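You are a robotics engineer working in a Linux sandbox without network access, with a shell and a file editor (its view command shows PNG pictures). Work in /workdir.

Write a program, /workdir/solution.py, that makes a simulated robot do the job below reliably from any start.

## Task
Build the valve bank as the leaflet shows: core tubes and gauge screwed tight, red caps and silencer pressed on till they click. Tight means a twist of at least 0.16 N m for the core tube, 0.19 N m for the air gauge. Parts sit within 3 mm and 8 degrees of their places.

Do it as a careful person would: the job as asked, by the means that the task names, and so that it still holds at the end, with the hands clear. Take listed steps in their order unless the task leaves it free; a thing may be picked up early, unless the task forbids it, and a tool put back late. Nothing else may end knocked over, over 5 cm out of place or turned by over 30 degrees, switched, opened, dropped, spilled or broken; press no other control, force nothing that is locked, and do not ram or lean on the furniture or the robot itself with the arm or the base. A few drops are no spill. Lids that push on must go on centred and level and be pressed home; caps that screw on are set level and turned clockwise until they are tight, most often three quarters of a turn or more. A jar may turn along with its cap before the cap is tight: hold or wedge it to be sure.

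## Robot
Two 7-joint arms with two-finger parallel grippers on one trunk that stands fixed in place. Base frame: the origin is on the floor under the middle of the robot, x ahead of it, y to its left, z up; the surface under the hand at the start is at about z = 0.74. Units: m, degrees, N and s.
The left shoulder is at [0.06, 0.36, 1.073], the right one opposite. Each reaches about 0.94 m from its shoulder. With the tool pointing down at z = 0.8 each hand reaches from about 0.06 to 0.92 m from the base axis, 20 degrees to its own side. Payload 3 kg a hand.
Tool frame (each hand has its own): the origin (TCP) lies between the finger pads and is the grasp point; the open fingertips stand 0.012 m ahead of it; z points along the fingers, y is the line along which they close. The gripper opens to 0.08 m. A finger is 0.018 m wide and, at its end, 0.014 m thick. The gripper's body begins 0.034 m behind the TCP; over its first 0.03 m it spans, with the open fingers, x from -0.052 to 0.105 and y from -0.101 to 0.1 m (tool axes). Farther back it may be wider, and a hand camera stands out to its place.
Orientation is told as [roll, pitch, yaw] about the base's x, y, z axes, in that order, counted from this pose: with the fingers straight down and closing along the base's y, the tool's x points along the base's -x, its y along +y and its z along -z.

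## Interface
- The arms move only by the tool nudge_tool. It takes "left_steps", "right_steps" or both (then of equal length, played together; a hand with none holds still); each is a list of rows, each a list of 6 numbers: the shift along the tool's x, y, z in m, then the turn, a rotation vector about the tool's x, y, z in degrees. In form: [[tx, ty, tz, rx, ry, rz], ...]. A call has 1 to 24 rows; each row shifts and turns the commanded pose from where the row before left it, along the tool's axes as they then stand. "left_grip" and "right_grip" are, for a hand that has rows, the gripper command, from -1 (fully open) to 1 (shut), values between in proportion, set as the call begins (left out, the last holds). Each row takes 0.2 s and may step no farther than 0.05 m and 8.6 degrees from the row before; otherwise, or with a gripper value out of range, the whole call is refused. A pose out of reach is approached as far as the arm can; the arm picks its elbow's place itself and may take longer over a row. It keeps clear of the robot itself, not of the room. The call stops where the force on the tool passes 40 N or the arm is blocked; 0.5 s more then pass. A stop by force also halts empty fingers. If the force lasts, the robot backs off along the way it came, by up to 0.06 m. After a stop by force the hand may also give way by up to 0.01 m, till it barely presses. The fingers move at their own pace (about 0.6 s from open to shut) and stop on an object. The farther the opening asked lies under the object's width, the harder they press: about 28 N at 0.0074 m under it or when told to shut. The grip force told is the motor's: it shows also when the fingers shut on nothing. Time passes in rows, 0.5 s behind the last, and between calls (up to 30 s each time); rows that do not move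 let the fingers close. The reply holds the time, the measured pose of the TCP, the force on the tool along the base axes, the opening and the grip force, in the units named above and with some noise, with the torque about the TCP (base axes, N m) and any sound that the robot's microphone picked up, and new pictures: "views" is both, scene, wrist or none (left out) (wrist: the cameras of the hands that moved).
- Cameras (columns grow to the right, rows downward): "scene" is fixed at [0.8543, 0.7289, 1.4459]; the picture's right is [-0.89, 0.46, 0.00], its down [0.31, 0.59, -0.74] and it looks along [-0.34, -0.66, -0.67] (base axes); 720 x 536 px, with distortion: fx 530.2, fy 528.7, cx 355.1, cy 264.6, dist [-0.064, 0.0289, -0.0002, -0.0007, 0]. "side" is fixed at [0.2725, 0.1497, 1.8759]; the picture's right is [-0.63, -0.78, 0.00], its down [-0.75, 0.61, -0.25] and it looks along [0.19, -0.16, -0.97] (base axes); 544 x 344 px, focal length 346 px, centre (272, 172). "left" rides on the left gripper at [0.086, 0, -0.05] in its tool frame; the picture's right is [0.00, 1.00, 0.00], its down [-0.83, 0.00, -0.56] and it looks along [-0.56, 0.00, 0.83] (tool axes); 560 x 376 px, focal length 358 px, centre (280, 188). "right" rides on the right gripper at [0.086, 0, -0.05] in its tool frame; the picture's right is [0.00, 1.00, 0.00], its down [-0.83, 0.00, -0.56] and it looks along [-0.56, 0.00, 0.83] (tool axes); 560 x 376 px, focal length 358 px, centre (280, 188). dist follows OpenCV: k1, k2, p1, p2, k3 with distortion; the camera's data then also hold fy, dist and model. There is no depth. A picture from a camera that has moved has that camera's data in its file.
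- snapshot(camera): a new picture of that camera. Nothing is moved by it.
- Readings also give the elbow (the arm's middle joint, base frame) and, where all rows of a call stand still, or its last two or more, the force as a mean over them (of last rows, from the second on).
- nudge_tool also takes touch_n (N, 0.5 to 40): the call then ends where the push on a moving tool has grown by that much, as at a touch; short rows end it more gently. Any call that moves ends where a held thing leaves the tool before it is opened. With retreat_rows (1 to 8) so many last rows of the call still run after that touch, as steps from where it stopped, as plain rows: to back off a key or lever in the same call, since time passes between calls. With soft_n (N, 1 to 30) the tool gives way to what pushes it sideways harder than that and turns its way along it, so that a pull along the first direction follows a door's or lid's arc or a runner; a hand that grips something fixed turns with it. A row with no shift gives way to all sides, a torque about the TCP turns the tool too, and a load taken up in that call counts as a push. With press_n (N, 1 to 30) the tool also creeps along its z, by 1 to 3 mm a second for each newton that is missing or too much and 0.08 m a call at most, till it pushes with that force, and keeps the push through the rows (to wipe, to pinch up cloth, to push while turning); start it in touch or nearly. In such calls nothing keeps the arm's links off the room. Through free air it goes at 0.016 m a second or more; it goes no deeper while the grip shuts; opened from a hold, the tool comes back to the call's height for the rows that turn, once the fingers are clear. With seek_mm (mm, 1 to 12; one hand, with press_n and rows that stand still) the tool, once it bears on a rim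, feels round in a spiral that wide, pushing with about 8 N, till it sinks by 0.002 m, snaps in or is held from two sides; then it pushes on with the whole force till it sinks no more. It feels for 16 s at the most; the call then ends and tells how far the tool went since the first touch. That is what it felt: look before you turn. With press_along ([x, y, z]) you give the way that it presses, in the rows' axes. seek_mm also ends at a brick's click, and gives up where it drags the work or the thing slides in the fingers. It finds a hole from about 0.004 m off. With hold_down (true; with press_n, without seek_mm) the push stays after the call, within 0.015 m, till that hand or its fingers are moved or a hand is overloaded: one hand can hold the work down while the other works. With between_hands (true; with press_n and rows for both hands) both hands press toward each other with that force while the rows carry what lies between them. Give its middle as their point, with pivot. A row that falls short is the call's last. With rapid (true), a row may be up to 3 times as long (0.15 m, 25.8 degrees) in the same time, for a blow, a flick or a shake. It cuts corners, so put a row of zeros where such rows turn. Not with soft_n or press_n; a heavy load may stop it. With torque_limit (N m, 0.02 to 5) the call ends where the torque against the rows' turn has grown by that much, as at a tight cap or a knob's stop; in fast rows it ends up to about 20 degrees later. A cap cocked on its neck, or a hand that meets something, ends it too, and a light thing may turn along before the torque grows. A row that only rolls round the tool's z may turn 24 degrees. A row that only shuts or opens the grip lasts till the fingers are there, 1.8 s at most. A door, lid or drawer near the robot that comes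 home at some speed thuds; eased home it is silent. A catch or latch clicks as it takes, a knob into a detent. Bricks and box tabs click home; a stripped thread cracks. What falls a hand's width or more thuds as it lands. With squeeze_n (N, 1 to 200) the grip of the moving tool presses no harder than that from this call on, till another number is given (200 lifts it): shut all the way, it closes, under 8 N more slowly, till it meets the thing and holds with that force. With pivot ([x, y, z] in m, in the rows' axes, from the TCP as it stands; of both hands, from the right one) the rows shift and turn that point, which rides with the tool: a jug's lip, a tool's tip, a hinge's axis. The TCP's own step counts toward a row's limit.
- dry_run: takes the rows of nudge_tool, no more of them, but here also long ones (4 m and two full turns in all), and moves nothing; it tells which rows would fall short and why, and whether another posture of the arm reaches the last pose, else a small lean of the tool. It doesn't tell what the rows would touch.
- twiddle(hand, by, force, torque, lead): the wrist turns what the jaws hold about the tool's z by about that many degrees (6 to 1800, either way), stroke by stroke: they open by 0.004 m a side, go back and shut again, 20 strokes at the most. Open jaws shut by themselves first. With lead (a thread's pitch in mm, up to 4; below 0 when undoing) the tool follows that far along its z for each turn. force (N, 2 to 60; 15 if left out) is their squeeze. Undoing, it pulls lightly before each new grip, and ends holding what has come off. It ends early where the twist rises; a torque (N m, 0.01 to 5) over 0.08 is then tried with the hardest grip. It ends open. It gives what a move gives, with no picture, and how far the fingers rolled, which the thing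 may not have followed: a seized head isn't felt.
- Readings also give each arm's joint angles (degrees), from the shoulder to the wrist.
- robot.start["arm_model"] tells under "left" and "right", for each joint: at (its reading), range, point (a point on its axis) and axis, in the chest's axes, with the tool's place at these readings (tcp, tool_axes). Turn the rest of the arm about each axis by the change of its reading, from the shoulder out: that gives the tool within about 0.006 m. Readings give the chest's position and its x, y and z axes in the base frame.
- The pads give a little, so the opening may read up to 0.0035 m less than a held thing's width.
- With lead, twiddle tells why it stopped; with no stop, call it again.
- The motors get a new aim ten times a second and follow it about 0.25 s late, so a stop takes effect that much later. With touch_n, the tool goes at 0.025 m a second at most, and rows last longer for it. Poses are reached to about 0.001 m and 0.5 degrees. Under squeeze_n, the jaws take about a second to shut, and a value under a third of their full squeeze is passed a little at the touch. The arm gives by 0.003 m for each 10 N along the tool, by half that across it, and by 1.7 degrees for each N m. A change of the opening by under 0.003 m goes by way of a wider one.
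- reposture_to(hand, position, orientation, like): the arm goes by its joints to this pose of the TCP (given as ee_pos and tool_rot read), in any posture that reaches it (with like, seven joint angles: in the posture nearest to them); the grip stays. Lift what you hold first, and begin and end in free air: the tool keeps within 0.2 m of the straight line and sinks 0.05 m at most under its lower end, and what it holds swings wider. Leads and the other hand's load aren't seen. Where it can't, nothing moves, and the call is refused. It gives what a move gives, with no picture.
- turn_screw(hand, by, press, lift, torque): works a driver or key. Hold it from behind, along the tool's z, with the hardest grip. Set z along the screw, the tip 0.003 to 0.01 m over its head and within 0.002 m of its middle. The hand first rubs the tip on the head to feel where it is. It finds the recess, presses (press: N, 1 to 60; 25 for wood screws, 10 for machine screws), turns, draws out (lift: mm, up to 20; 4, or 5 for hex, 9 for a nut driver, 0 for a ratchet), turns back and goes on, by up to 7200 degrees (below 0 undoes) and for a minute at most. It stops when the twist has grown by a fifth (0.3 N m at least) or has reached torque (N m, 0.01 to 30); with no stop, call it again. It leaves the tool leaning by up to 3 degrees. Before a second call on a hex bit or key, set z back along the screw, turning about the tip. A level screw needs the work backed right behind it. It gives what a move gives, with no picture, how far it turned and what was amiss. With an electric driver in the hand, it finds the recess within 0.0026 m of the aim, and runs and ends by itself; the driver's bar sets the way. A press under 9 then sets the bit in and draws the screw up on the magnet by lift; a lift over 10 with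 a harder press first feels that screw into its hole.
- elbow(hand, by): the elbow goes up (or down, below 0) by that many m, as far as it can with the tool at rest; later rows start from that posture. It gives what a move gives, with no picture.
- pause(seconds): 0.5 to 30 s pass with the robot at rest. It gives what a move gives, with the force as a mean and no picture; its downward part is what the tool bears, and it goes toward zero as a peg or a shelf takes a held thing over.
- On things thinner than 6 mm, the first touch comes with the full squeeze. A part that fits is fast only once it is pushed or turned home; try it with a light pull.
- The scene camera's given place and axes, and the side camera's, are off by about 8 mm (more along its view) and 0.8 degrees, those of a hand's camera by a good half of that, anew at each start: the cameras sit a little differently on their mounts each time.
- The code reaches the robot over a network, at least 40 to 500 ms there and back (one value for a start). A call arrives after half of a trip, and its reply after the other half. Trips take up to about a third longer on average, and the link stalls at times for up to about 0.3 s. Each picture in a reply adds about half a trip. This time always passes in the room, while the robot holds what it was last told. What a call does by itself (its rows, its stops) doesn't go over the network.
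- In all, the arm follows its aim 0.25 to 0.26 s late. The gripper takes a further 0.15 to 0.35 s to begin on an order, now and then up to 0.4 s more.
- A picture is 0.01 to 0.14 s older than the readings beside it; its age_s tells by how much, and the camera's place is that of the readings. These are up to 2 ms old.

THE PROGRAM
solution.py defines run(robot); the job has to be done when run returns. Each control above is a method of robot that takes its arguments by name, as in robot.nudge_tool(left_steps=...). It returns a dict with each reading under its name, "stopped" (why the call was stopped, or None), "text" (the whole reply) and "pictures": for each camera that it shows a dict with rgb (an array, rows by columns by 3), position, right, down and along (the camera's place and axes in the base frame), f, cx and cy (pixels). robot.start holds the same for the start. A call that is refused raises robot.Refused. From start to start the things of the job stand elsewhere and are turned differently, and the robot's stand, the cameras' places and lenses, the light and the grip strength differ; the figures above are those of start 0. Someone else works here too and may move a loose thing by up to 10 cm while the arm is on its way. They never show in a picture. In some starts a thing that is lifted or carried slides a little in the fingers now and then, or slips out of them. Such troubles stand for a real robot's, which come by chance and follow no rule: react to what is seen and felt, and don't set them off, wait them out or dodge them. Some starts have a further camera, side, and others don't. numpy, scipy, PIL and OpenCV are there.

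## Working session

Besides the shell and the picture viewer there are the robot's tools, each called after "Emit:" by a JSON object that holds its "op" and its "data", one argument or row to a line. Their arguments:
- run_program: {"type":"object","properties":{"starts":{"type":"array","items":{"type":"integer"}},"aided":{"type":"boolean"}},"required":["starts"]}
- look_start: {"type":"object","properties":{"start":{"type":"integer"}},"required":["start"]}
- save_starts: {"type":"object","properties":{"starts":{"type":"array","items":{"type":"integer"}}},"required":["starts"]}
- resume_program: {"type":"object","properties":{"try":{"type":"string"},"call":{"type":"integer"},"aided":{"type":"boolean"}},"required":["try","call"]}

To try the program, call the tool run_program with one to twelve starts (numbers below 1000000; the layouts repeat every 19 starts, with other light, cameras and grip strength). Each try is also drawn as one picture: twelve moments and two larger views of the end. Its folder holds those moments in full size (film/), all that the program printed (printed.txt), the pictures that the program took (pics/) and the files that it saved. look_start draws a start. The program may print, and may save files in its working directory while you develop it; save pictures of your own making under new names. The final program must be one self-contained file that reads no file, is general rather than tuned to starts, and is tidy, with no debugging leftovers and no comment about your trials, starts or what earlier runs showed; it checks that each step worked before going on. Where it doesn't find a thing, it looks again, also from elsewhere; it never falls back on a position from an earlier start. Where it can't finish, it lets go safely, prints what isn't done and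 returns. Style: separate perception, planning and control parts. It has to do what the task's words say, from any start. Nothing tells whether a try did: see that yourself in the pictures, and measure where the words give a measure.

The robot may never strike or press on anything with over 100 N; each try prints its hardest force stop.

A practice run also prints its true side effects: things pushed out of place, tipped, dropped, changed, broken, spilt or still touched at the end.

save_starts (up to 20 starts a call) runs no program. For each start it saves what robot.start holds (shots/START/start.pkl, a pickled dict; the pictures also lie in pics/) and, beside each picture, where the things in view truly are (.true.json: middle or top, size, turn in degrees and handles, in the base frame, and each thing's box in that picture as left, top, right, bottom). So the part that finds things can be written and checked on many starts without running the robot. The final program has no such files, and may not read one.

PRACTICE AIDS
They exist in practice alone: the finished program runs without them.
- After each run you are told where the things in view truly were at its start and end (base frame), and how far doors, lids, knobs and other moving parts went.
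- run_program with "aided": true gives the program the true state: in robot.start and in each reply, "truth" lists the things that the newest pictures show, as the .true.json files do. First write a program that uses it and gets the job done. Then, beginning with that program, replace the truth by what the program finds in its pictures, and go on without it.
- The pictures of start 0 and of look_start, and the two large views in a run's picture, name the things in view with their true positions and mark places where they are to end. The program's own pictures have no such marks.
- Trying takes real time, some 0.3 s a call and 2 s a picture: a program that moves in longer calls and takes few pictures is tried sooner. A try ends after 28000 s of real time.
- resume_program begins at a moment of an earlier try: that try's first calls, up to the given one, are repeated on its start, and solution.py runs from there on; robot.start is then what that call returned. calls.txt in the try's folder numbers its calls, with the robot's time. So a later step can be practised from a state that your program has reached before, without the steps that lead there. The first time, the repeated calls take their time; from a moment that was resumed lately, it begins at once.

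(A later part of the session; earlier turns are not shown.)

```bash
cd /workdir && wc -l src/* && ls dev && cat dev/mk.sh && cat src/10_geometry.py src/20_shapes.py
```

```text
  195 src/10_geometry.py
  140 src/20_shapes.py
  710 src/30_perception.py
  416 src/40_planning.py
  174 src/50_control.py
  438 src/60_job.py
 2073 total
ba1.py
ba2.py
base.py
c1.py
cal0.npy
colstat.py
d1.py
data.py
dims.py
dims2.py
dl.py
dlog.py
drop.py
e1.py
e2.py
e3.py
e4.py
e5.py
geo.py
h1.py
h2.py
h3.py
h4.py
lib.py
mk.sh
mont.py
o1.py
o2.py
p.sh
p1.py
p2.py
p3.py
p4.py
pr.sh
q1.py
rv.py
sl.sh
src_011
su.py
sub.py
sw.py
t1.py
t10.py
t11.py
t12.py
t2.py
t3.py
t4.py
t5.py
t6.py
t7.py
t8.py
t9.py
truth.pkl
x1.py
xlib.py
cd /workdir; cat src/*.py > solution.py; [ -n "$1" ] && cat dev/dlog.py >> solution.py; [ "$1" = drop ] && cat dev/drop.py >> solution.py; python -m py_compile solution.py; wc -l solution.py
"""Builds the valve bank of the leaflet with two arms and their hand cameras.

The file has five sections: geometry, the shapes of the things, perception, planning, and control
with the job itself. Lengths are in metres, angles in degrees, poses are 4 x 4 matrices.
"""
import copy
import heapq
import itertools
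from contextlib import suppress
from dataclasses import dataclass, field, replace
from functools import cache, cached_property
from operator import attrgetter

import cv2
import numpy as np
from scipy.optimize import least_squares
from scipy.spatial import ConvexHull, KDTree
from scipy.spatial.transform import Rotation

# ======================================================================================
# Geometry
# ======================================================================================

MM = 0.001
UP = np.array([0.0, 0.0, 1.0])
FINGERS_DOWN = np.diag([-1.0, 1.0, -1.0])


def unit(v):
    return v / np.maximum(np.linalg.norm(v, axis=-1, keepdims=True), 1e-12)


def wrap(angle):
    return (angle + 180.0) % 360.0 - 180.0


def heading(v):
    return np.degrees(np.arctan2(v[1], v[0]))


def angle_between(a, b):
    return np.degrees(np.arccos(np.clip(unit(a) @ unit(b), -1.0, 1.0)))


def turn(x=0.0, y=0.0, z=0.0):
    """Rotation matrix of a rotation vector in degrees."""
    return cv2.Rodrigues(np.radians([x, y, z]))[0]


def swing(a, b):
    """The least rotation that takes direction a to direction b."""
    axis = np.cross(a, b)
    if np.linalg.norm(axis) < 1e-9:
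        axis = np.cross(a, [0.3, 0.5, 0.8])
    return turn(*unit(axis) * angle_between(a, b))


def pose(position=(0.0, 0.0, 0.0), rotation=np.eye(3)):
    T = np.eye(4)
    T[:3, :3], T[:3, 3] = rotation, position
    return T


def inverse(T):
    return pose(-T[:3, :3].T @ T[:3, 3], T[:3, :3].T)


def apply(T, points):
    return np.asarray(points) @ T[:3, :3].T + T[:3, 3]


def shifted(T, offset):
    return pose(T[:3, 3] + offset, T[:3, :3])


def at_height(T, z):
    return shifted(T, (z - T[2, 3]) * UP)


def backed(T, distance):
    """A tool pose drawn back along the fingers."""
    return shifted(T, -distance * T[:3, 2])


def attitude(yaw=0.0, pitch=0.0, roll=0.0):
    """Tool axes; with a pitch above zero the fingers point to the camera's side and it rises."""
    return turn(z=yaw) @ turn(y=pitch) @ turn(x=roll) @ FINGERS_DOWN


def lean_and_spin(R):
    """Splits tool axes into a lean from the vertical (rotation vector) and a turn about it."""
    lean = swing(-UP, R[:, 2])
    return Rotation.from_matrix(lean).as_rotvec(degrees=True), heading(-(lean.T @ R)[:, 0])


def flat_distance(a, b):
    return float(np.hypot(a[0] - b[0], a[1] - b[1]))


class Solid:
    """A convex body of one colour."""

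    def __init__(self, corners, colour):
        hull = ConvexHull(corners)
        self.hull, self.colour = hull, colour
        self.corners = hull.points[hull.vertices]
        planes = hull.equations[np.unique(hull.equations.round(6), axis=0, return_index=True)[1]]
        self.normals, self.offsets = planes[:, :3], planes[:, 3]

    def distance(self, points):
        """How far points lie outside the nearest face's plane (below zero inside)."""
        return (points @ self.normals.T + self.offsets).max(axis=-1)

    def hides(self, points, eye):
        """Which of the points are behind this body, seen from the eye."""
        start = points @ self.normals.T + self.offsets + 0.3 * MM
        end = self.normals @ eye + self.offsets + 0.3 * MM
        share = start / np.where(start == end, 1e-12, start - end)
        enter = np.where(start > 0, np.where(end > 0, 2.0, share), 0.0).max(axis=1)
        leave = np.where((start <= 0) & (end > 0), share, 1.0).min(axis=1)
        return enter < leave

    def surface(self, spacing):
        """Evenly strewn surface points with their normals."""
        a, b, c = (self.hull.points[self.hull.simplices[:, k]] for k in range(3))
        area = np.cumsum(np.linalg.norm(np.cross(b - a, c - a), axis=1) / 2)
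        count = max(1, round(area[-1] / spacing ** 2))
        face = np.searchsorted(area, (np.arange(count) + 0.5) * area[-1] / count)
        s, t = ((np.arange(count)[:, None] * [0.7548777, 0.5698403] + 0.5) % 1).T[:, :, None]
        s = np.sqrt(s)
        return (1 - s) * a[face] + s * (1 - t) * b[face] + s * t * c[face], self.hull.equations[face, :3]

    def edges(self, spacing):
        """Rows of point, direction, the two faces' normals and length, along all edges."""
        rows, hull = [], self.hull
        for i, k in itertools.product(range(len(hull.simplices)), range(3)):
            j = hull.neighbors[i, k]
            n1, n2 = hull.equations[[i, j], :3]
            if i < j and n1 @ n2 < 0.9999:
                a, b = hull.points[np.delete(hull.simplices[i], k)]
                length = np.linalg.norm(b - a)
                count = max(1, round(length / spacing))
                rows += [[*a + (b - a) * (m + 0.5) / count, *unit(b - a), *n1, *n2, length / count]
                         for m in range(count)]
        return np.array(rows)


def box(x, y, z, colour=None):
    """A box from its three ranges in millimetres."""
    return Solid(np.array(list(itertools.product(x, y, z))) * MM, colour)


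def drum(profile, colour=None, at=(0, 0), sides=20):
    """A body of revolution about z from (radius, height) pairs in millimetres."""
    angles = np.arange(sides) * 2 * np.pi / sides
    rings = [(at[0] + r * np.cos(a), at[1] + r * np.sin(a), z) for r, z in profile for a in angles]
    return Solid(np.array(rings) * MM, colour)


class Shape:
    """A rigid thing made of solids, sampled for comparing with pictures and for clearance."""

    def __init__(self, *solids, spacing=2.5 * MM):
        self.solids, self.spacing = solids, spacing
        self.corners = np.vstack([s.corners for s in solids])
        self.middle = (self.corners.min(axis=0) + self.corners.max(axis=0)) / 2
        self.radius = np.linalg.norm(self.corners - self.middle, axis=1).max()

    def distance(self, points):
        return np.min([s.distance(points) for s in self.solids], axis=0)

    def hides(self, points, eye):
        return np.any([s.hides(points, eye) for s in self.solids], axis=0)

    @cached_property
    def surface(self):
        """Points, normals and colours of the outer surface."""
        samples = [s.surface(self.spacing) for s in self.solids]
        points, normals = (np.vstack(column) for column in zip(*samples))
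        colours = np.concatenate([[s.colour or 0] * len(p) for s, (p, _) in zip(self.solids, samples)])
        outer = self.distance(points + 0.1 * MM * normals) > 0
        return points[outer], normals[outer], colours[outer]

    @cached_property
    def edges(self):
        return np.vstack([s.edges(self.spacing) for s in self.solids])

    @cached_property
    def cloud(self):
        return np.vstack([self.surface[0], self.edges[::2, :3], self.corners])

    @cached_property
    def feelers(self):
        """A few points of the surface, from the middle, for finding where it touches the ground."""
        return np.vstack([self.surface[0][::4], self.corners]) - self.middle


# ======================================================================================
# The things
# ======================================================================================

STEEL, GREEN, RED, BRASS, BROWN, WOOD, BLACK, JET, PALE = range(1, 10)
DULL = (BRASS, BROWN, JET, PALE)
SHADES = {STEEL: DULL, BRASS: DULL, BROWN: DULL, RED: (RED, BRASS, BROWN, JET), None: (RED, *DULL),
          WOOD: (BRASS, BROWN, JET), BLACK: DULL, PALE: (PALE,)}
TABLE_Z = 0.740

PLUNGER = Shape(drum([(5, 0), (5.8, 1), (5.8, 3)], BLACK),
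                drum([(5.8, 3), (5.8, 35.6), (4.8, 37.5)], STEEL), spacing=1.8 * MM)
TUBE = Shape(drum([(14.2, 0), (14.9, 1.5), (14.9, 11), (14.5, 12)], BRASS),
             drum([(8.5, 12), (8.5, 45.4), (7.5, 46.4)], STEEL),
             drum([(4.9, 46.4), (4.9, 52.4), (4.5, 53.6)], STEEL))
COIL = Shape(box((-14.7, 14.7), (-14.7, 14.7), (0, 32.4), BLACK),
             box((-14.9, -14.7), (-13, 13), (7, 23.4), PALE),
             box((14.7, 59.7), (-9.3, 9.3), (14, 28.8), BLACK),
             box((40.2, 48.8), (-4.3, 4.3), (28.8, 29), BRASS),
             box((49, 55), (-3, 3), (0, 14), BRASS),
             drum([(8.9, 32.4), (8.9, 32.5)], BLACK), spacing=3 * MM)
CAP = Shape(drum([(11.8, 0), (12, 12.5), (10, 14)], RED))
GAUGE = Shape(drum([(3.5, 0), (3.5, 10)], BRASS),
              drum([(6, 10), (6, 18.5)], BRASS),
              drum([(20.7, 18.5), (20.7, 37), (19.8, 38.2)], BLACK, sides=28),
              drum([(19, 38.2), (19, 38.4)], PALE, sides=28), spacing=3 * MM)
SILENCER = Shape(drum([(3.1, 0), (3.1, 12)], BRASS),
                 drum([(8.6, 12), (8.6, 17.7)], BRASS),
                 drum([(8, 17.7), (7.2, 41.6), (6.1, 43)], BROWN), spacing=2 * MM)

SEATS = (90 * MM, 30 * MM, -30 * MM, -90 * MM)
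COLLAR_Z = 38.3 * MM
MANIFOLD = Shape(box((-40, 70), (-195, 195), (0, 8), PALE),
                 box((-38, -32), (-180, 180), (8, 8.1), BRASS),
                 box((-25, 25), (-172, 172), (8, 36), PALE),
                 box((25, 42), (-115, 115), (8, 24)),
                 box((42, 62), (-115, 115), (8, 60), PALE),
                 *(drum([(9.25, 36), (9.25, 42)], BRASS, (0, y / MM)) for y in SEATS),
                 *(box((-35, -25), (y / MM - 6, y / MM + 6), (15, 27)) for y in SEATS), spacing=4 * MM)
BLOCK = Shape(box((-25, 25), (-80, 80), (0, 22), WOOD), spacing=4 * MM)
LEAFLET = Shape(Solid(np.array([(x, y, z) for x, z in ((0, 0), (152, 252), (157, 252), (200, 0))
                                for y in (-210, 210)]) * MM, None), spacing=10 * MM)


def tipped(angle):
    """The direction in a round part that is up when its axis leans by the angle."""
    return np.sin(np.radians(angle)), 0.0, np.cos(np.radians(angle))


@dataclass(frozen=True)
class Grip:
    """Where the pads take a part: a point and a width in millimetres, and the axis along which they close.

    Without an axis they close across a round part. The cost says how much a grip is disliked."""
    point: tuple
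    width: float
    axis: int = None
    cost: float = 0.0


def across(width, *heights, cost=0):
    return tuple(Grip((0, 0, z), width, cost=cost + rank) for rank, z in enumerate(heights))


def endwise(length):
    return Grip((0, 0, length / 2), length, axis=2, cost=3),


@dataclass(frozen=True)
class Thread:
    """How far a part turns till it is home, the torque that counts as tight, and the width of its nut.

    A nut lies at the foot; the fingertips get at it when the palm is down on the part."""
    angle: float
    tight: float
    nut: float = None


@dataclass(frozen=True, eq=False)
class Kind:
    """A kind of part. Heights on the manifold are those of the part's foot above the table."""
    name: str
    shape: Shape
    telltale: int           # the colour that gives it away
    rests: tuple            # the directions in it that can be up, the most useful first
    lean: float             # how far off upright it may be let go; 0 if it topples too easily
    grips: tuple
    seats: tuple            # its places along the manifold
    mouth: float            # the height at which it first meets its seat
    entered: float          # the height under which it has passed every ledge
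    home: float             # the height at which it is fitted
    travel: float = 0.0     # the last of the way, which it goes by being screwed or pressed
    thread: Thread = None
    clicks: bool = False
    hollow: bool = False    # whether only the hole in its foot tells its ends apart
    round: bool = True

    @property
    def leanings(self):
        """The directions in it to try as up where it may lean on something."""
        if self.round:
            return [tipped(angle) for angle in range(15, 180, 15)]
        return [turn(z=137.5 * k) @ tipped(np.degrees(np.arccos(z))) for k, z in enumerate(np.linspace(-1, 1, 60))]


PLUNGERS = Kind("plunger", PLUNGER, PALE, (tipped(0), tipped(90), tipped(180)), lean=6,
                grips=across(12, 30, 33, 36) + across(12, 19, 7, cost=5) + endwise(38),
                seats=SEATS, mouth=0.042, entered=0.036, home=0.028)
TUBES = Kind("core tube", TUBE, BRASS, (tipped(0), tipped(100), tipped(90)), lean=18,
             grips=across(17, 29, 36) + across(17, 44, cost=5) + across(30, 5, cost=6) + endwise(55),
             seats=SEATS, mouth=0.066, entered=0.0408, home=0.036, travel=0.003, thread=Thread(1080, 0.16, nut=0.03))
GAUGES = Kind("air gauge", GAUGE, JET, (tipped(0), tipped(46), tipped(90), tipped(180)), lean=0,
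              grips=across(41, 28, 33) + endwise(39), seats=(-0.15,), mouth=0.036, entered=0.0342, home=0.029,
              travel=0.003, thread=Thread(1440, 0.19))
COILS = Kind("coil", COIL, JET, ((0, 0, 1), (1, 0, 0), (0, 1, 0), (0, -1, 0), (0, 0, -1)), lean=12,
             grips=(*(Grip((0, 0, z), 30, axis=1, cost=rank) for rank, z in enumerate((19, 25, 30))),
                    Grip((22.5, 0, 23), 75, axis=0, cost=6), Grip((30, 0, 23), 19, axis=1, cost=8), *endwise(33)),
             seats=SEATS, mouth=0.091, entered=0.053, home=0.048, round=False)
CAPS = Kind("cap", CAP, RED, (tipped(0), tipped(90), tipped(180)), lean=18,
            grips=across(24, 7.5, 11) + endwise(14), seats=SEATS, mouth=0.091, entered=0.088, home=0.083,
            travel=0.001, clicks=True, hollow=True)
SILENCERS = Kind("silencer", SILENCER, BROWN, (tipped(0), tipped(93), tipped(180)), lean=0,
                 grips=across(15, 37, 31) + across(17, 16, cost=5) + endwise(44),
                 seats=(0.15,), mouth=0.036, entered=0.031, home=0.024, travel=0.001, clicks=True)
STEPS = (PLUNGERS, TUBES, GAUGES, COILS, CAPS, SILENCERS)

PAD = 6 * MM        # from the TCP to the middle of the pads' hold
TIPS = 13 * MM      # from the TCP to the shut fingers' tips
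PALM = 34 * MM      # from the TCP back to the gripper's body


@cache
def fingers(gap):
    """Both fingers, in the tool's frame."""
    inner = gap / MM / 2
    outline = [(inner, 12), (inner + 14.5, 12), (inner + 15, -8), (inner + 26, -24), (inner + 26, -34), (inner, -34)]
    return Shape(*(Solid(np.array([(x, side * y, z) for y, z in outline for x in (-9.5, 9.5)]) * MM, BLACK)
                   for side in (-1, 1)))
```

```bash
cd /workdir && cat src/30_perception.py
```

```text
# ======================================================================================
# Perception
# ======================================================================================

TABLE_COLOUR = np.array([100.0, 131.0, 110.0], np.float32)
SURE, LIKELY, POSSIBLE = 0.66, 0.45, 0.3        # scores of a fit
STANDING, LYING, LEANING = range(3)             # efforts of a search
CAMERA_MOUNT = pose([0.086, 0.0, -0.05],
                    np.array([[0, 1, 0], [-0.8267, 0, -0.5627], [-0.5627, 0, 0.8267]]).T)


def ramp(x, low, high):
    return np.clip((x - low) / (high - low), 0.0, 1.0)


def blur(image, sigma):
    return cv2.GaussianBlur(image, (0, 0), sigma)


def sample(image, uv):
    """Bilinear values of a picture at the pixel positions uv (..., 2); zero outside it."""
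    flat = np.ascontiguousarray(uv, np.float32).reshape(-1, uv.shape[-2], 2)
    values = cv2.remap(image, flat, None, cv2.INTER_LINEAR)
    return values.reshape(uv.shape[:-1] + image.shape[2:])


@dataclass
class Calibration:
    """What is learnt about a hand camera: how it really sits, and its colour balance."""
    mount: np.ndarray = field(default_factory=CAMERA_MOUNT.copy)
    gain: np.ndarray = field(default_factory=lambda: np.ones(3, np.float32))


class View:
    """One picture of a hand camera, with its colours and edges."""

    def __init__(self, picture, tcp, gap, calibration):
        axes = np.column_stack([picture["right"], picture["down"], picture["along"]])
        u, _, vt = np.linalg.svd(axes @ CAMERA_MOUNT[:3, :3].T)
        self.tool, self.gap, self.calibration = pose(tcp, u @ vt), gap, calibration
        self.focal, self.centre = picture["f"], np.array([picture["cx"], picture["cy"]]) - 0.5
        rgb = picture["rgb"].astype(np.float32)
        red, green, blue = np.log(rgb + 1).transpose(2, 0, 1)
        table = (red + blue - 2 * green < -0.3) & (red - green < -0.15) & (blue - green < 0.03)
        if table.mean() > 0.1:
            calibration.gain = TABLE_COLOUR / np.median(rgb[table], axis=0)
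        self.pixels, self.gain = picture["rgb"], calibration.gain

    @property
    def rgb(self):
        return self.pixels.astype(np.float32) * self.gain

    @property
    def camera(self):
        return self.tool @ self.calibration.mount

    def project(self, points, frame=np.eye(4)):
        """Pixels and depths of points given in a frame, or in each of a stack of frames."""
        T = inverse(self.camera) @ frame
        local = points @ np.swapaxes(T[..., :3, :3], -1, -2) + T[..., None, :3, 3]
        depth = np.maximum(local[..., 2], 5 * MM)
        return local[..., :2] / depth[..., None] * self.focal + self.centre, depth

    def on_plane(self, uv, z):
        """Where the rays through pixels meet the level plane at height z."""
        camera, flat = self.camera, (np.asarray(uv) - self.centre) / self.focal
        rays = flat @ camera[:3, :2].T + camera[:3, 2]
        return camera[:3, 3] + rays * ((z - camera[2, 3]) / np.minimum(rays[..., 2:], -0.02))

    def shows(self, thing):
        (uv,), (depth,) = self.project(thing.middle[None])
        return depth > 30 * MM and (abs(uv - self.centre) < self.centre + 0.5 * thing.shape.radius * self.focal / depth).all()

    def outline(self, solids, frame, margin=0):
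        """Mask of the pixels that solids cover."""
        mask = np.zeros(self.pixels.shape[:2], np.uint8)
        for solid in solids:
            uv, depth = self.project(solid.corners, frame)
            if depth.max() > 5 * MM:
                cv2.fillConvexPoly(mask, cv2.convexHull(uv.round().astype(np.int32)), 1)
        return cv2.dilate(mask, np.ones((2 * margin + 1,) * 2, np.uint8)) > 0

    def unmasked(self):
        """The same view for looking between the fingers."""
        view = copy.copy(self)
        view.clear = np.ones(self.pixels.shape[:2], np.float32)
        return view

    @cached_property
    def clear(self):
        """1 where the hand's own fingers are not in the way."""
        mask = ~self.outline(fingers(self.gap).solids, self.tool, margin=8)
        mask[[0, -1]] = mask[:, [0, -1]] = False
        return mask.astype(np.float32)

    @cached_property
    def colours(self):
        """For each colour, how surely each pixel has it, from 0 to 255."""
        rgb = blur(self.rgb, 0.6)
        red, green, blue = np.log(rgb + 8).transpose(2, 0, 1)
        warmth, yellow, light = red - green, green - blue, rgb.max(axis=2)
        is_red = ramp(warmth - 0.8 * yellow, 0.1, 0.4)
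        is_green = ramp(-warmth, 0.08, 0.18) * ramp(light, 28, 45)
        is_warm = ramp(warmth + 0.6 * yellow, 0.1, 0.3) * ramp(warmth, -0.15, 0.0) * (1 - is_red)
        neutral = np.clip(1 - is_red - is_green - is_warm, 0, 1)
        pale = neutral * ramp(light, 45, 75)
        shares = {RED: is_red, GREEN: is_green, PALE: pale, STEEL: pale, BLACK: neutral * ramp(light, 85, 55),
                  JET: neutral * ramp(light, 52, 34), BRASS: is_warm * ramp(yellow, 0.2, 0.45),
                  BROWN: is_warm * ramp(warmth, 0.05, 0.22) * ramp(yellow, 0.2, 0.4),
                  WOOD: is_warm * ramp(yellow, 0.62, 0.5)}
        return {colour: np.uint8(255 * share) for colour, share in shares.items()}

    def colour(self, colour):
        """How surely each pixel has a colour and is no part of the hand, from 0 to 1."""
        return self.colours[colour] * (self.clear / 255)

    @cached_property
    def edges(self):
        """Edge strength against the surroundings, as the cosine and sine of twice the direction."""
        logs = np.log(blur(self.rgb, 0.7) + 12)
        level = logs.mean(axis=2, keepdims=True)
        channels = np.concatenate([level, 1.5 * (logs - level)], axis=2)
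        dx, dy = (cv2.Scharr(channels, cv2.CV_32F, *order) / 32 for order in ((1, 0), (0, 1)))
        xx, yy, xy = (dx * dx).sum(axis=2), (dy * dy).sum(axis=2), (dx * dy).sum(axis=2)
        strength = np.sqrt(xx + yy) + 1e-6
        scale = 1 / (strength * (1.5 * blur(strength, 2.5) + 0.25 * strength + 0.012))
        return np.dstack([yy - xx, -2 * xy]) * (scale * self.clear)[..., None]

    @cached_property
    def broad_edges(self):
        return 1.5 * blur(self.edges, 1.8)


def collar_marks(view):
    """Middles of the brass blobs that have a collar's size."""
    brass = cv2.resize(view.colour(BRASS), None, fx=3, fy=3, interpolation=cv2.INTER_CUBIC) > 0.5
    marks = []
    for contour in cv2.findContours(brass.astype(np.uint8), cv2.RETR_EXTERNAL, cv2.CHAIN_APPROX_NONE)[0]:
        hull = cv2.convexHull(contour)
        moments = cv2.moments(hull)
        if moments["m00"] < 400 or hull.min() < 3 or (hull.max(axis=0) > np.array(brass.shape[::-1]) - 4).any():
            continue
        rim = view.on_plane((hull[:, 0] + 0.5) / 3 - 0.5, TABLE_Z + COLLAR_Z)[:, :2]
        narrow, wide = sorted(cv2.minAreaRect(rim.astype(np.float32))[1])
        if 16 * MM < narrow < 22 * MM and wide < 30 * MM and cv2.contourArea(contour) > 0.85 * moments["m00"]:
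            marks.append((np.array([moments["m10"], moments["m01"]]) / moments["m00"] + 0.5) / 3 - 0.5)
    return np.reshape(marks, (-1, 2))


def find_manifold(views):
    """The manifold's rough pose, from the evenest row of four collars; None if there is none."""
    best, found = 10 * MM, None
    for view in views:
        spots = view.on_plane(collar_marks(view), TABLE_Z + COLLAR_Z)
        for right, left in itertools.permutations(spots, 2):
            row = left - right
            error = abs(np.linalg.norm(row) - (SEATS[0] - SEATS[-1])) / 2 + sum(
                np.linalg.norm(spots - right - row * k / 3, axis=1).min() for k in (1, 2))
            if row[1] > 0 and error < best:
                best, found = error, at_height(pose((left + right) / 2, turn(z=heading(row) - 90)), TABLE_Z)
    return found


def calibrate(views, manifold):
    """Adjusts the hands' calibrations and the manifold's pose together to the collars as seen.

    Returns the pose and the typical error left, in pixels."""
    collars = np.array([[0, y, COLLAR_Z] for y in SEATS])
    hands = list({id(view.calibration): view.calibration for view in views}.values())
    sightings = []
    for view in views:
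        marks = collar_marks(view)
        for uv, spot in zip(marks, view.on_plane(marks, TABLE_Z + COLLAR_Z)):
            misses = np.linalg.norm(apply(manifold, collars) - spot, axis=1)
            if misses.min() < 25 * MM:
                sightings.append((view, collars[[misses.argmin()]], uv))
    spread = np.tile([6 * MM] * 3 + [0.6] * 3, len(hands))

    def adopt(x):
        for hand, values in zip(hands, (x[3:] * spread).reshape(-1, 6)):
            hand.mount = CAMERA_MOUNT @ pose(values[:3], turn(*values[3:]))
        return manifold @ pose([x[0] * MM, x[1] * MM, 0], turn(z=x[2]))

    def errors(x):
        frame = adopt(x)
        return np.concatenate([view.project(point, frame)[0][0] - uv for view, point, uv in sightings]
                              + [0.1 * x[3:]])

    fit = least_squares(errors, np.zeros(3 + len(spread)), loss="soft_l1", f_scale=0.3)
    return adopt(fit.x), np.median(abs(fit.fun[:2 * len(sightings)]))


@dataclass(eq=False)
class Thing:
    shape: Shape
    pose: np.ndarray
    kind: Kind = None
    score: float = 0.0

    @property
    def middle(self):
        return apply(self.pose, self.shape.middle)

    @property
    def cloud(self):
        return apply(self.pose, self.shape.cloud)

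    @property
    def freedoms(self):
        """The ways in which it can visibly move while it rests as it does."""
        return SLIDE if self.kind and self.kind.round and abs(self.pose[2, 2]) > 0.99 else SLIDE_AND_TURN

    @property
    def stands(self):
        return self.pose[2, 2] > 0.99

    @property
    def doubtful(self):
        return self.score < SURE and not self.stands

    def hides(self, points, eye):
        back = inverse(self.pose)
        return self.shape.hides(apply(back, points), apply(back, eye))

    def clearance(self, other):
        """How far it keeps from another thing, at least; below zero if it cuts into it."""
        apart = np.linalg.norm(self.middle - other.middle) - self.shape.radius - other.shape.radius
        return apart if apart > 0.01 else other.shape.distance(apply(inverse(other.pose), self.cloud)).min()

    def screens(self, other, eye):
        """Whether it may stand between the eye and another thing."""
        ray = other.middle - eye
        nearest = eye + ray * np.clip((self.middle - eye) @ ray / (ray @ ray), 0, 1)
        return np.linalg.norm(self.middle - nearest) < self.shape.radius + other.shape.radius


def up_in(part):
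    """The direction in a part that is up, as its kind's rests are given."""
    up = part.pose[2, :3]
    return np.array([np.hypot(up[0], up[1]), 0, up[2]]) if part.kind.round else up


def rest_of(part):
    """The number, in its kind's list, of the rest that a part is nearest to."""
    return int(np.argmax(np.array(part.kind.rests) @ up_in(part)))


def leans(part):
    return angle_between(np.array(part.kind.rests[rest_of(part)]), up_in(part)) > 3


class Sighting:
    """The surface and the edges of a thing that a view ought to show."""

    def __init__(self, thing, view, others=()):
        shape, eye = thing.shape, view.camera[:3, 3]
        local_eye = apply(inverse(thing.pose), eye)
        screens = [other for other in others if other.screens(thing, eye)]

        def unhidden(points):
            world = apply(thing.pose, points)
            seen = sample(view.clear, view.project(world)[0]) > 0.9
            for other in screens:
                seen &= ~other.hides(world, eye)
            return seen

        points, normals, colours = shape.surface
        rays = unit(local_eye - points)
        facing = (rays * normals).sum(axis=1)
        mirrors_room = (2 * facing[:, None] * normals - rays) @ thing.pose[2, :3] > 0.4
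        keep = (facing > 0.15) & (colours > 0) & ((colours != STEEL) | mirrors_room)
        keep[keep] = ~shape.hides(points[keep], local_eye)
        points, colours = points[keep], colours[keep]
        area = facing[keep] / np.sqrt(np.bincount(colours, facing[keep])[colours])
        area /= max(area.sum(), 1e-9)
        seen = unhidden(points) if len(points) else np.zeros(0, bool)
        self.patches = [(colour, points[seen & (colours == colour)], area[seen & (colours == colour)])
                        for colour in set(colours[seen])]
        self.area = area[seen].sum()

        edges = shape.edges
        rays = unit(local_eye - edges[:, :3])
        first, second = ((rays * edges[:, k:k + 3]).sum(axis=1) > 0 for k in (6, 9))
        crease = (edges[:, 6:9] * edges[:, 9:12]).sum(axis=1) < 0.8
        weight = np.where(first != second, 1.0, 0.4 * (first & crease)) * edges[:, 12]
        keep = weight > 0
        keep[keep] = ~shape.hides(edges[keep, :3], local_eye)
        edges = edges[keep]
        step = np.diff([view.project(edges[:, :3] + k * MM * edges[:, 3:6], thing.pose)[0] for k in (0, 1)], axis=0)[0]
        weight = weight[keep] * np.linalg.norm(step, axis=1)
        seen = unhidden(edges[:, :3])
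        weight, twice = weight[seen] / weight.sum(), 2 * np.arctan2(step[seen, 1], step[seen, 0])
        self.view, self.lines, self.share = view, edges[seen, :3], weight.sum()
        self.pixels = view.project(self.lines, thing.pose)[0]
        self.strokes = step[seen] * edges[seen, 12:] / MM
        self.expected = np.column_stack([np.cos(twice), np.sin(twice)]) * weight[:, None]
        self.sharpness = 1 / (np.linalg.norm(thing.middle - eye) + 0.1) ** 2

    def discount(self, other):
        """Takes no more credit for edges that are those of another sighting in the same view."""
        apart, along = self.pixels[:, None] - other.pixels, unit(other.strokes)
        lengthwise = (apart * along).sum(axis=2)
        across = np.linalg.norm(apart - lengthwise[..., None] * along, axis=2)
        same = ((abs(lengthwise) < np.linalg.norm(other.strokes, axis=1)) & (across < 2)
                & (abs(unit(self.strokes) @ along.T) > 0.95))
        self.expected[same.any(axis=1)] = 0

    def in_sight(self, poses):
        """For each pose, the share of it that is in the picture and not behind the fingers."""
        return sample(self.view.clear, self.view.project(self.lines[::8], poses)[0]).mean(axis=1)

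    def colour_fit(self, poses):
        return sum(((sample(self.view.colours[colour], self.view.project(points, poses)[0]) / 127.5 - 1) @ area
                    for colour, points, area in self.patches), np.zeros(len(poses)))

    def edge_fit(self, poses, broad):
        found = sample(self.view.broad_edges if broad else self.view.edges, self.view.project(self.lines, poses)[0])
        return np.einsum("hnk,nk->h", found, self.expected)


class Match:
    """Rates poses close to a thing's own by how well they agree with several views."""

    def __init__(self, thing, views, others=()):
        views = sorted((view for view in views if view.shows(thing)),
< truncated lines 328-463 >
...               match = Match(Thing(kind.shape, poses[probe]), self.views, self.others)
                if len(match.sightings) >= least_views:
                    rates = match.rate(poses, broad=True)
                    for _ in range(3 if count == 1 else 1):
                        guesses.append(Thing(kind.shape, poses[rates.argmax()], kind, rates.max()))
                        rates[np.linalg.norm(spots - spots[rates.argmax()], axis=1) < 6 * MM] = -1
        guesses = heapq.nlargest(3, guesses, key=BY_SCORE)
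        return [guess for guess in guesses if guess.score > max(POSSIBLE, guesses[0].score - 0.15)]

    def checked(self, fits, discount=0.0):
        return [replace(fit, score=own_score(fit, self.views, self.others) - discount) for fit in fits
                if fit.score > POSSIBLE and all(fit.clearance(other) > -3 * MM for other in self.others)]

    def level_fits(self, kind, ups, spots):
        return self.checked(refine(guess, self.views, self.others, guess.freedoms)
                            for up in ups for guess in self.guesses(kind, [up], spots))

    def leaning_fits(self, kind, spots):
        """Fits of a part that leans on something, which takes uneven ground and more than one view."""
        if np.ptp(self.ground[cell_of(spots[:, None] + kind.shape.feelers)]) < 2 * MM:
            return []
        fits = []
        for guess in self.guesses(kind, kind.leanings, spots, least_views=2):
            tilts = [[0, 0, 0, *axis] for axis in guess.pose[:3, :2 if kind.round else 3].T]
            fits.append(refine(guess, self.views, self.others, np.vstack([np.eye(6)[:3], tilts])))
        return self.checked((fit for fit in fits if fit.pose[2, 2] < 0.98
                             and any(fit.clearance(other) < 3 * MM for other in self.others)), discount=0.06)

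    def identify(self, kinds, foot, head, effort):
        """The part that fits best along a ray, which meets the table at foot and passes over head 40 mm above it.

        It tries standing parts first and, as far as the effort allows, then lying and leaning ones."""
        along, fits = unit(head - foot + 1e-6), []
        for stage in range(effort + 1):
            for kind in kinds:
                step = min(3.5 * MM, kind.shape.radius / 7)
                spots = foot + np.array([a * along + b * np.cross(UP, along) for a, b in itertools.product(
                    np.arange(-5 * step, np.linalg.norm(head - foot) + 5 * step, step), np.arange(-5, 6) * step)])
                if stage == LEANING:
                    fits += self.leaning_fits(kind, spots)
                else:
                    fits += self.level_fits(kind, kind.rests[:1] if stage == STANDING else kind.rests[1:], spots)
            if any(fit.score > SURE for fit in fits):
                break
        return right_way_round(max(fits, key=BY_SCORE), self.views) if fits else None


class Scene:
    """What is known of the table and the things on it."""

    def __init__(self, manifold, views):
        self.manifold = Thing(MANIFOLD, manifold)
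        self.loose, self.fitted, self.phantoms = [], [], []
        greenness = colour_map(views, GREEN, TABLE_Z)
        green = cv2.morphologyEx(np.uint8(greenness > 0.7), cv2.MORPH_OPEN, np.ones((7, 7)))
        cloth = cv2.morphologyEx(np.uint8(greenness > 0.97), cv2.MORPH_OPEN, np.ones((15, 15)))
        _, labels, stats, _ = cv2.connectedComponentsWithStats(cloth)
        wide = np.flatnonzero(stats[1:, cv2.CC_STAT_AREA] * CELL ** 2 > 0.02) + 1
        rim = cv2.convexHull(cv2.findNonZero(np.uint8(np.isin(labels, wide))))
        self.inland = cv2.distanceTransform(cv2.fillConvexPoly(np.zeros_like(green), rim, 1), cv2.DIST_L2, 5) * CELL
        self.far_edge = place_of(rim[:, 0])[:, 0].max()
        self.leaflets = self.find_leaflet(green, views)
        self.blocks = self.find_blocks(views)

    @property
    def fixtures(self):
        return [self.manifold, *self.blocks, *self.leaflets, *self.fitted]

    @property
    def things(self):
        return self.fixtures + self.loose

    def find_leaflet(self, green, views):
        """The leaflet is a wide patch of the table that is never seen green, with green around it."""
        front, side = np.linspace(-0.2, 0.2, 21), np.linspace(0.01, 0.09, 5)
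        around = np.array([(-0.012, y, 0) for y in front] + [(x, y, 0) for x in side for y in (-0.222, 0.222)])
        within = np.array([(0.012, y, 0) for y in front] + [(x, y, 0) for x in side for y in (-0.198, 0.198)])
        offsets = np.array(list(itertools.product(np.arange(0.08, 0.45, 0.008), np.arange(-0.4, 0.4, 0.008), [0])))
        spots = (self.manifold.pose[:3, 3] + offsets)[:, None]
        best, guess = 0.5, None
        for yaw in range(-30, 31, 2):
            R = turn(z=yaw)
            contrast = (green[cell_of(spots + around @ R.T)].mean(axis=1)
                        - green[cell_of(spots + within @ R.T)].mean(axis=1))
            contrast *= self.inland[cell_of(spots[:, 0])] > 0.03
            if contrast.max() > best:
                best, guess = contrast.max(), pose(spots[contrast.argmax(), 0], R)
        return [] if guess is None else [refine(Thing(LEAFLET, guess), views, [], SLIDE_AND_TURN, (6, 3, 1.5, 0.8))]

    def find_blocks(self, views):
        wood = np.uint8(colour_map(views, WOOD, TABLE_Z + 0.022) * (1 - colour_map(views, GREEN, TABLE_Z + 0.022)) > 0.5)
        wood = cv2.morphologyEx(wood, cv2.MORPH_CLOSE, np.ones((7, 7))) * (self.inland > 0)
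        wood = cv2.morphologyEx(wood, cv2.MORPH_OPEN, np.ones((9, 9)))
        blocks = []
        for contour in cv2.findContours(wood, cv2.RETR_EXTERNAL, cv2.CHAIN_APPROX_SIMPLE)[0]:
            if 0.004 < cv2.contourArea(contour) * CELL ** 2 < 0.016:
                corners = place_of(cv2.boxPoints(cv2.minAreaRect(contour)))
                long_side = max(corners[1] - corners[0], corners[2] - corners[1], key=np.linalg.norm)
                guess = Thing(BLOCK, pose(corners.mean(axis=0), turn(z=heading(long_side) - 90)))
                blocks.append(refine(guess, views, [], SLIDE_AND_TURN, (6, 3, 1.5, 0.8)))
        return [block for block in blocks if block.score > POSSIBLE]

    def settled(self, part):
        """A part that was let go, as it will come to rest."""
        up, now = np.array(part.kind.rests[rest_of(part)], float), part.pose[2, :3]
        if part.kind.round:
            up = turn(z=heading(now)) @ up
        rotation = swing(part.pose[:3, :3] @ up, UP) @ part.pose[:3, :3]
        return replace(part, pose=resting(part.shape, rotation, part.middle[None], relief(self.things))[0])

    def traces(self, colour, views, reach):
        """Blobs of a colour that no known thing accounts for, the largest first: (view, pixel)."""
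        found = []
        for view in views:
            mask = view.colour(colour)
            if colour == JET:       # the manifold's shadows look black too; there only a full patch counts
                mask[view.outline(MANIFOLD.solids, self.manifold.pose, margin=3)] *= 0.4
            for thing in self.things:
                alike = [solid for solid in thing.shape.solids if colour in SHADES[solid.colour]]
                mask = mask * ~view.outline(alike, thing.pose, margin=3)
            scale = view.focal / (view.camera[2, 3] - TABLE_Z) * 0.8
            density = blur(mask, (3 if colour == PALE else 5) * MM * scale)
            uv = np.argwhere((density == cv2.dilate(density, np.ones((9, 9)))) & (density > 0.3))[:, ::-1]
            found += [(density[v, u], view, (u, v)) for (u, v), spot in zip(uv, view.on_plane(uv, TABLE_Z))
                      if self.inland[cell_of(spot)] > 8 * MM and np.linalg.norm(spot - view.camera[:3, 3]) < reach]
        return [trace[1:] for trace in sorted(found, key=lambda trace: -trace[0])]

    def discover(self, views, wanted=STEPS, reach=0.55, fresh=slice(None)):
        """Adds the new parts that plainly stand in the fresh views, then searches harder for missing ones."""
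        for thorough, colour in itertools.product((False, True), (JET, RED, BRASS, BROWN, PALE)):
            kinds = [kind for kind in STEPS if kind.telltale == colour or {kind.telltale, colour} == {BRASS, BROWN}]
            if thorough:
                kinds = [kind for kind in kinds if kind in wanted and self.lacks(kind)]
            tried = []
            for view, (u, v) in self.traces(colour, views[fresh], reach) if kinds else []:
                foot, head = (view.on_plane((u, v), TABLE_Z + z) * [1, 1, 0] for z in (0, 0.04))
                if any(flat_distance(foot + head, other) < 0.025 for other in tried) or any(
                        view.outline(part.shape.solids, part.pose, margin=2)[v, u] for part in self.loose
                        if part.kind in kinds and flat_distance(head, part.middle) < 0.1):
                    continue
                effort = STANDING if not thorough else LEANING if len(tried) < 4 else LYING
                tried.append(foot + head)
                part = Finder(views, self.things).identify(kinds, foot, head, effort)
                if part and (thorough or part.score > SURE):
                    self.admit(part)
                if thorough and all(self.sure_of(kind) for kind in kinds):
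                    break

    def admit(self, part):
        """Adds a part that is missing; a spare one, or one where none turned out to be twice, has to be surer."""
        rival = 0 if self.lacks(part.kind) else min((other.score for other in self.parts(part.kind)), default=SURE)
        if sum(phantom.kind is part.kind and flat_distance(phantom.middle, part.middle) < 0.012
               and rest_of(phantom) == rest_of(part) for phantom in self.phantoms) > 1:
            rival = SURE
        if part.score > max(LIKELY, min(rival, SURE)):
            self.loose.append(part)

    def disbelieve(self, part):
        self.loose.remove(part)
        self.phantoms.append(part)

    def comb(self, kinds, views, upright=False, near=None):
        """Looks for missing parts where no colour gives them away: on their seats, and pale ones on the manifold."""
        tile = np.array([(x, y, 0) for x, y in itertools.product(np.arange(-5, 6) * 2.7 * MM, repeat=2)])
        tiles = [apply(self.manifold.pose, tile + (x, y, 0))
                 for x, y in itertools.product(np.arange(-0.04, 0.08, 0.027), np.arange(-0.2, 0.21, 0.027))]
        tiles = [spots for spots in tiles if near is None or flat_distance(spots.mean(axis=0), near) < 0.11]
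        for kind in filter(self.lacks, kinds):
            fits = [Thing(kind.shape, shifted(seat, kind.travel * UP), kind) for seat in self.seats(kind)]
            fits = [replace(fit, score=own_score(fit, views, self.things)) for fit in fits]
            for spots in tiles if kind.telltale == PALE else ():
                fits += Finder(views, self.things).level_fits(kind, kind.rests[:1 if upright else 2], spots)
            for fit in sorted(fits, key=BY_SCORE, reverse=True):
                if all(fit.clearance(other) > -3 * MM for other in self.loose):
                    self.admit(fit)

    def review(self, part, views):
        """Brings a loose part in line with new views, and forgets it if they show that it is gone."""
        others = self.others(part)
        fit = refine(part, views, others, part.freedoms)
        fit.score = own_score(fit, views, others)
        if flat_distance(fit.middle, part.middle) > 4 * MM and fit.score < LIKELY:
            fit.score = 0.0
        if fit.score < SURE:
            spot = part.middle * [1, 1, 0]
            other = Finder(views, others).identify([part.kind], spot, spot, LEANING)
            fit = other if other and other.score > fit.score + 0.08 / len(views) ** 2 else fit
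        if fit.score < POSSIBLE:
            self.disbelieve(part)
        else:
            part.pose, part.score = right_way_round(fit, views).pose, fit.score

    def review_all(self, views):
        """Reviews the loose parts that the views show well."""
        for part in list(self.loose):
            near = [view for view in views if np.linalg.norm(view.camera[:3, 3] - part.middle) < 0.4]
            if sum(s.share for s in Match(part, near, self.others(part)).sightings) > 1.2:
                self.review(part, near)

    def others(self, thing):
        return [other for other in self.things if other is not thing]

    def seats(self, kind):
        """The poses at which parts of a kind are still missing, from left to right."""
        seats = [self.manifold.pose @ pose((0, y, kind.home)) for y in kind.seats]
        return [seat for seat in seats if not any(
            part.kind is kind and flat_distance(part.pose[:, 3], seat[:, 3]) < 0.01 for part in self.fitted)]

    def parts(self, kind):
        """The surest loose parts of a kind, no more than are needed."""
        parts = sorted((part for part in self.loose if part.kind is kind), key=BY_SCORE, reverse=True)
        return parts[:len(self.seats(kind))]

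    def started(self, kind):
        """A loose part that stands on its thread, with its seat; None if there is none."""
        return next(((part, seat) for part, seat in itertools.product(self.parts(kind), self.seats(kind))
                     if kind.thread and part.stands and flat_distance(part.middle, seat[:, 3]) < 4 * MM), None)

    def lacks(self, kind):
        return len(self.parts(kind)) < len(self.seats(kind))

    def sure_of(self, kind):
        return not self.lacks(kind) and not any(part.doubtful for part in self.parts(kind))


def is_missing(thing, view, others):
    """Whether a view that ought to show a thing shows that it is not there."""
    match = Match(thing, [view], others)
    return bool(match.sightings) and match.rate(thing.pose[None], broad=True)[0] < 0.6


def pose_in_hand(load, view):
    """Where a held part is in the tool's frame: as it was taken, unless the view clearly shows that it has slid."""
    view = view.unmasked()
    expected, hand = replace(load, pose=view.tool @ load.pose), [Thing(fingers(view.gap), view.tool)]
    y = view.tool[:3, 1]
    freedoms, pivots = np.array([[*UP, 0, 0, 0], [*np.cross(y, UP), 0, 0, 0], [0, 0, 0, *y]]), (0, -12, 12)
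    if load.kind.round:
        freedoms, pivots = freedoms[:1], (0,)
    pads = view.tool @ pose((0, 0, PAD))
    guesses = [shifted(pads @ pose(rotation=turn(y=pivot)) @ inverse(pads) @ expected.pose, -slide * UP)
               for slide in (0, 5 * MM, 10 * MM) for pivot in pivots]
    kept = refine(expected, [view], hand, freedoms, strides=(0.15,))
    fits = [refine(replace(load, pose=guess), [view], hand, freedoms) for guess in guesses]
    best = max([kept, *(fit for fit in fits if -1 * MM < expected.middle[2] - fit.middle[2] < 13 * MM)], key=BY_SCORE)
    needed = max(LIKELY, kept.score + 0.2) if kept.score > -1 else SURE
    slid = np.linalg.norm(best.cloud - expected.cloud, axis=1).max() > 2 * MM
    return inverse(view.tool) @ best.pose if slid and best.score > needed else load.pose
```

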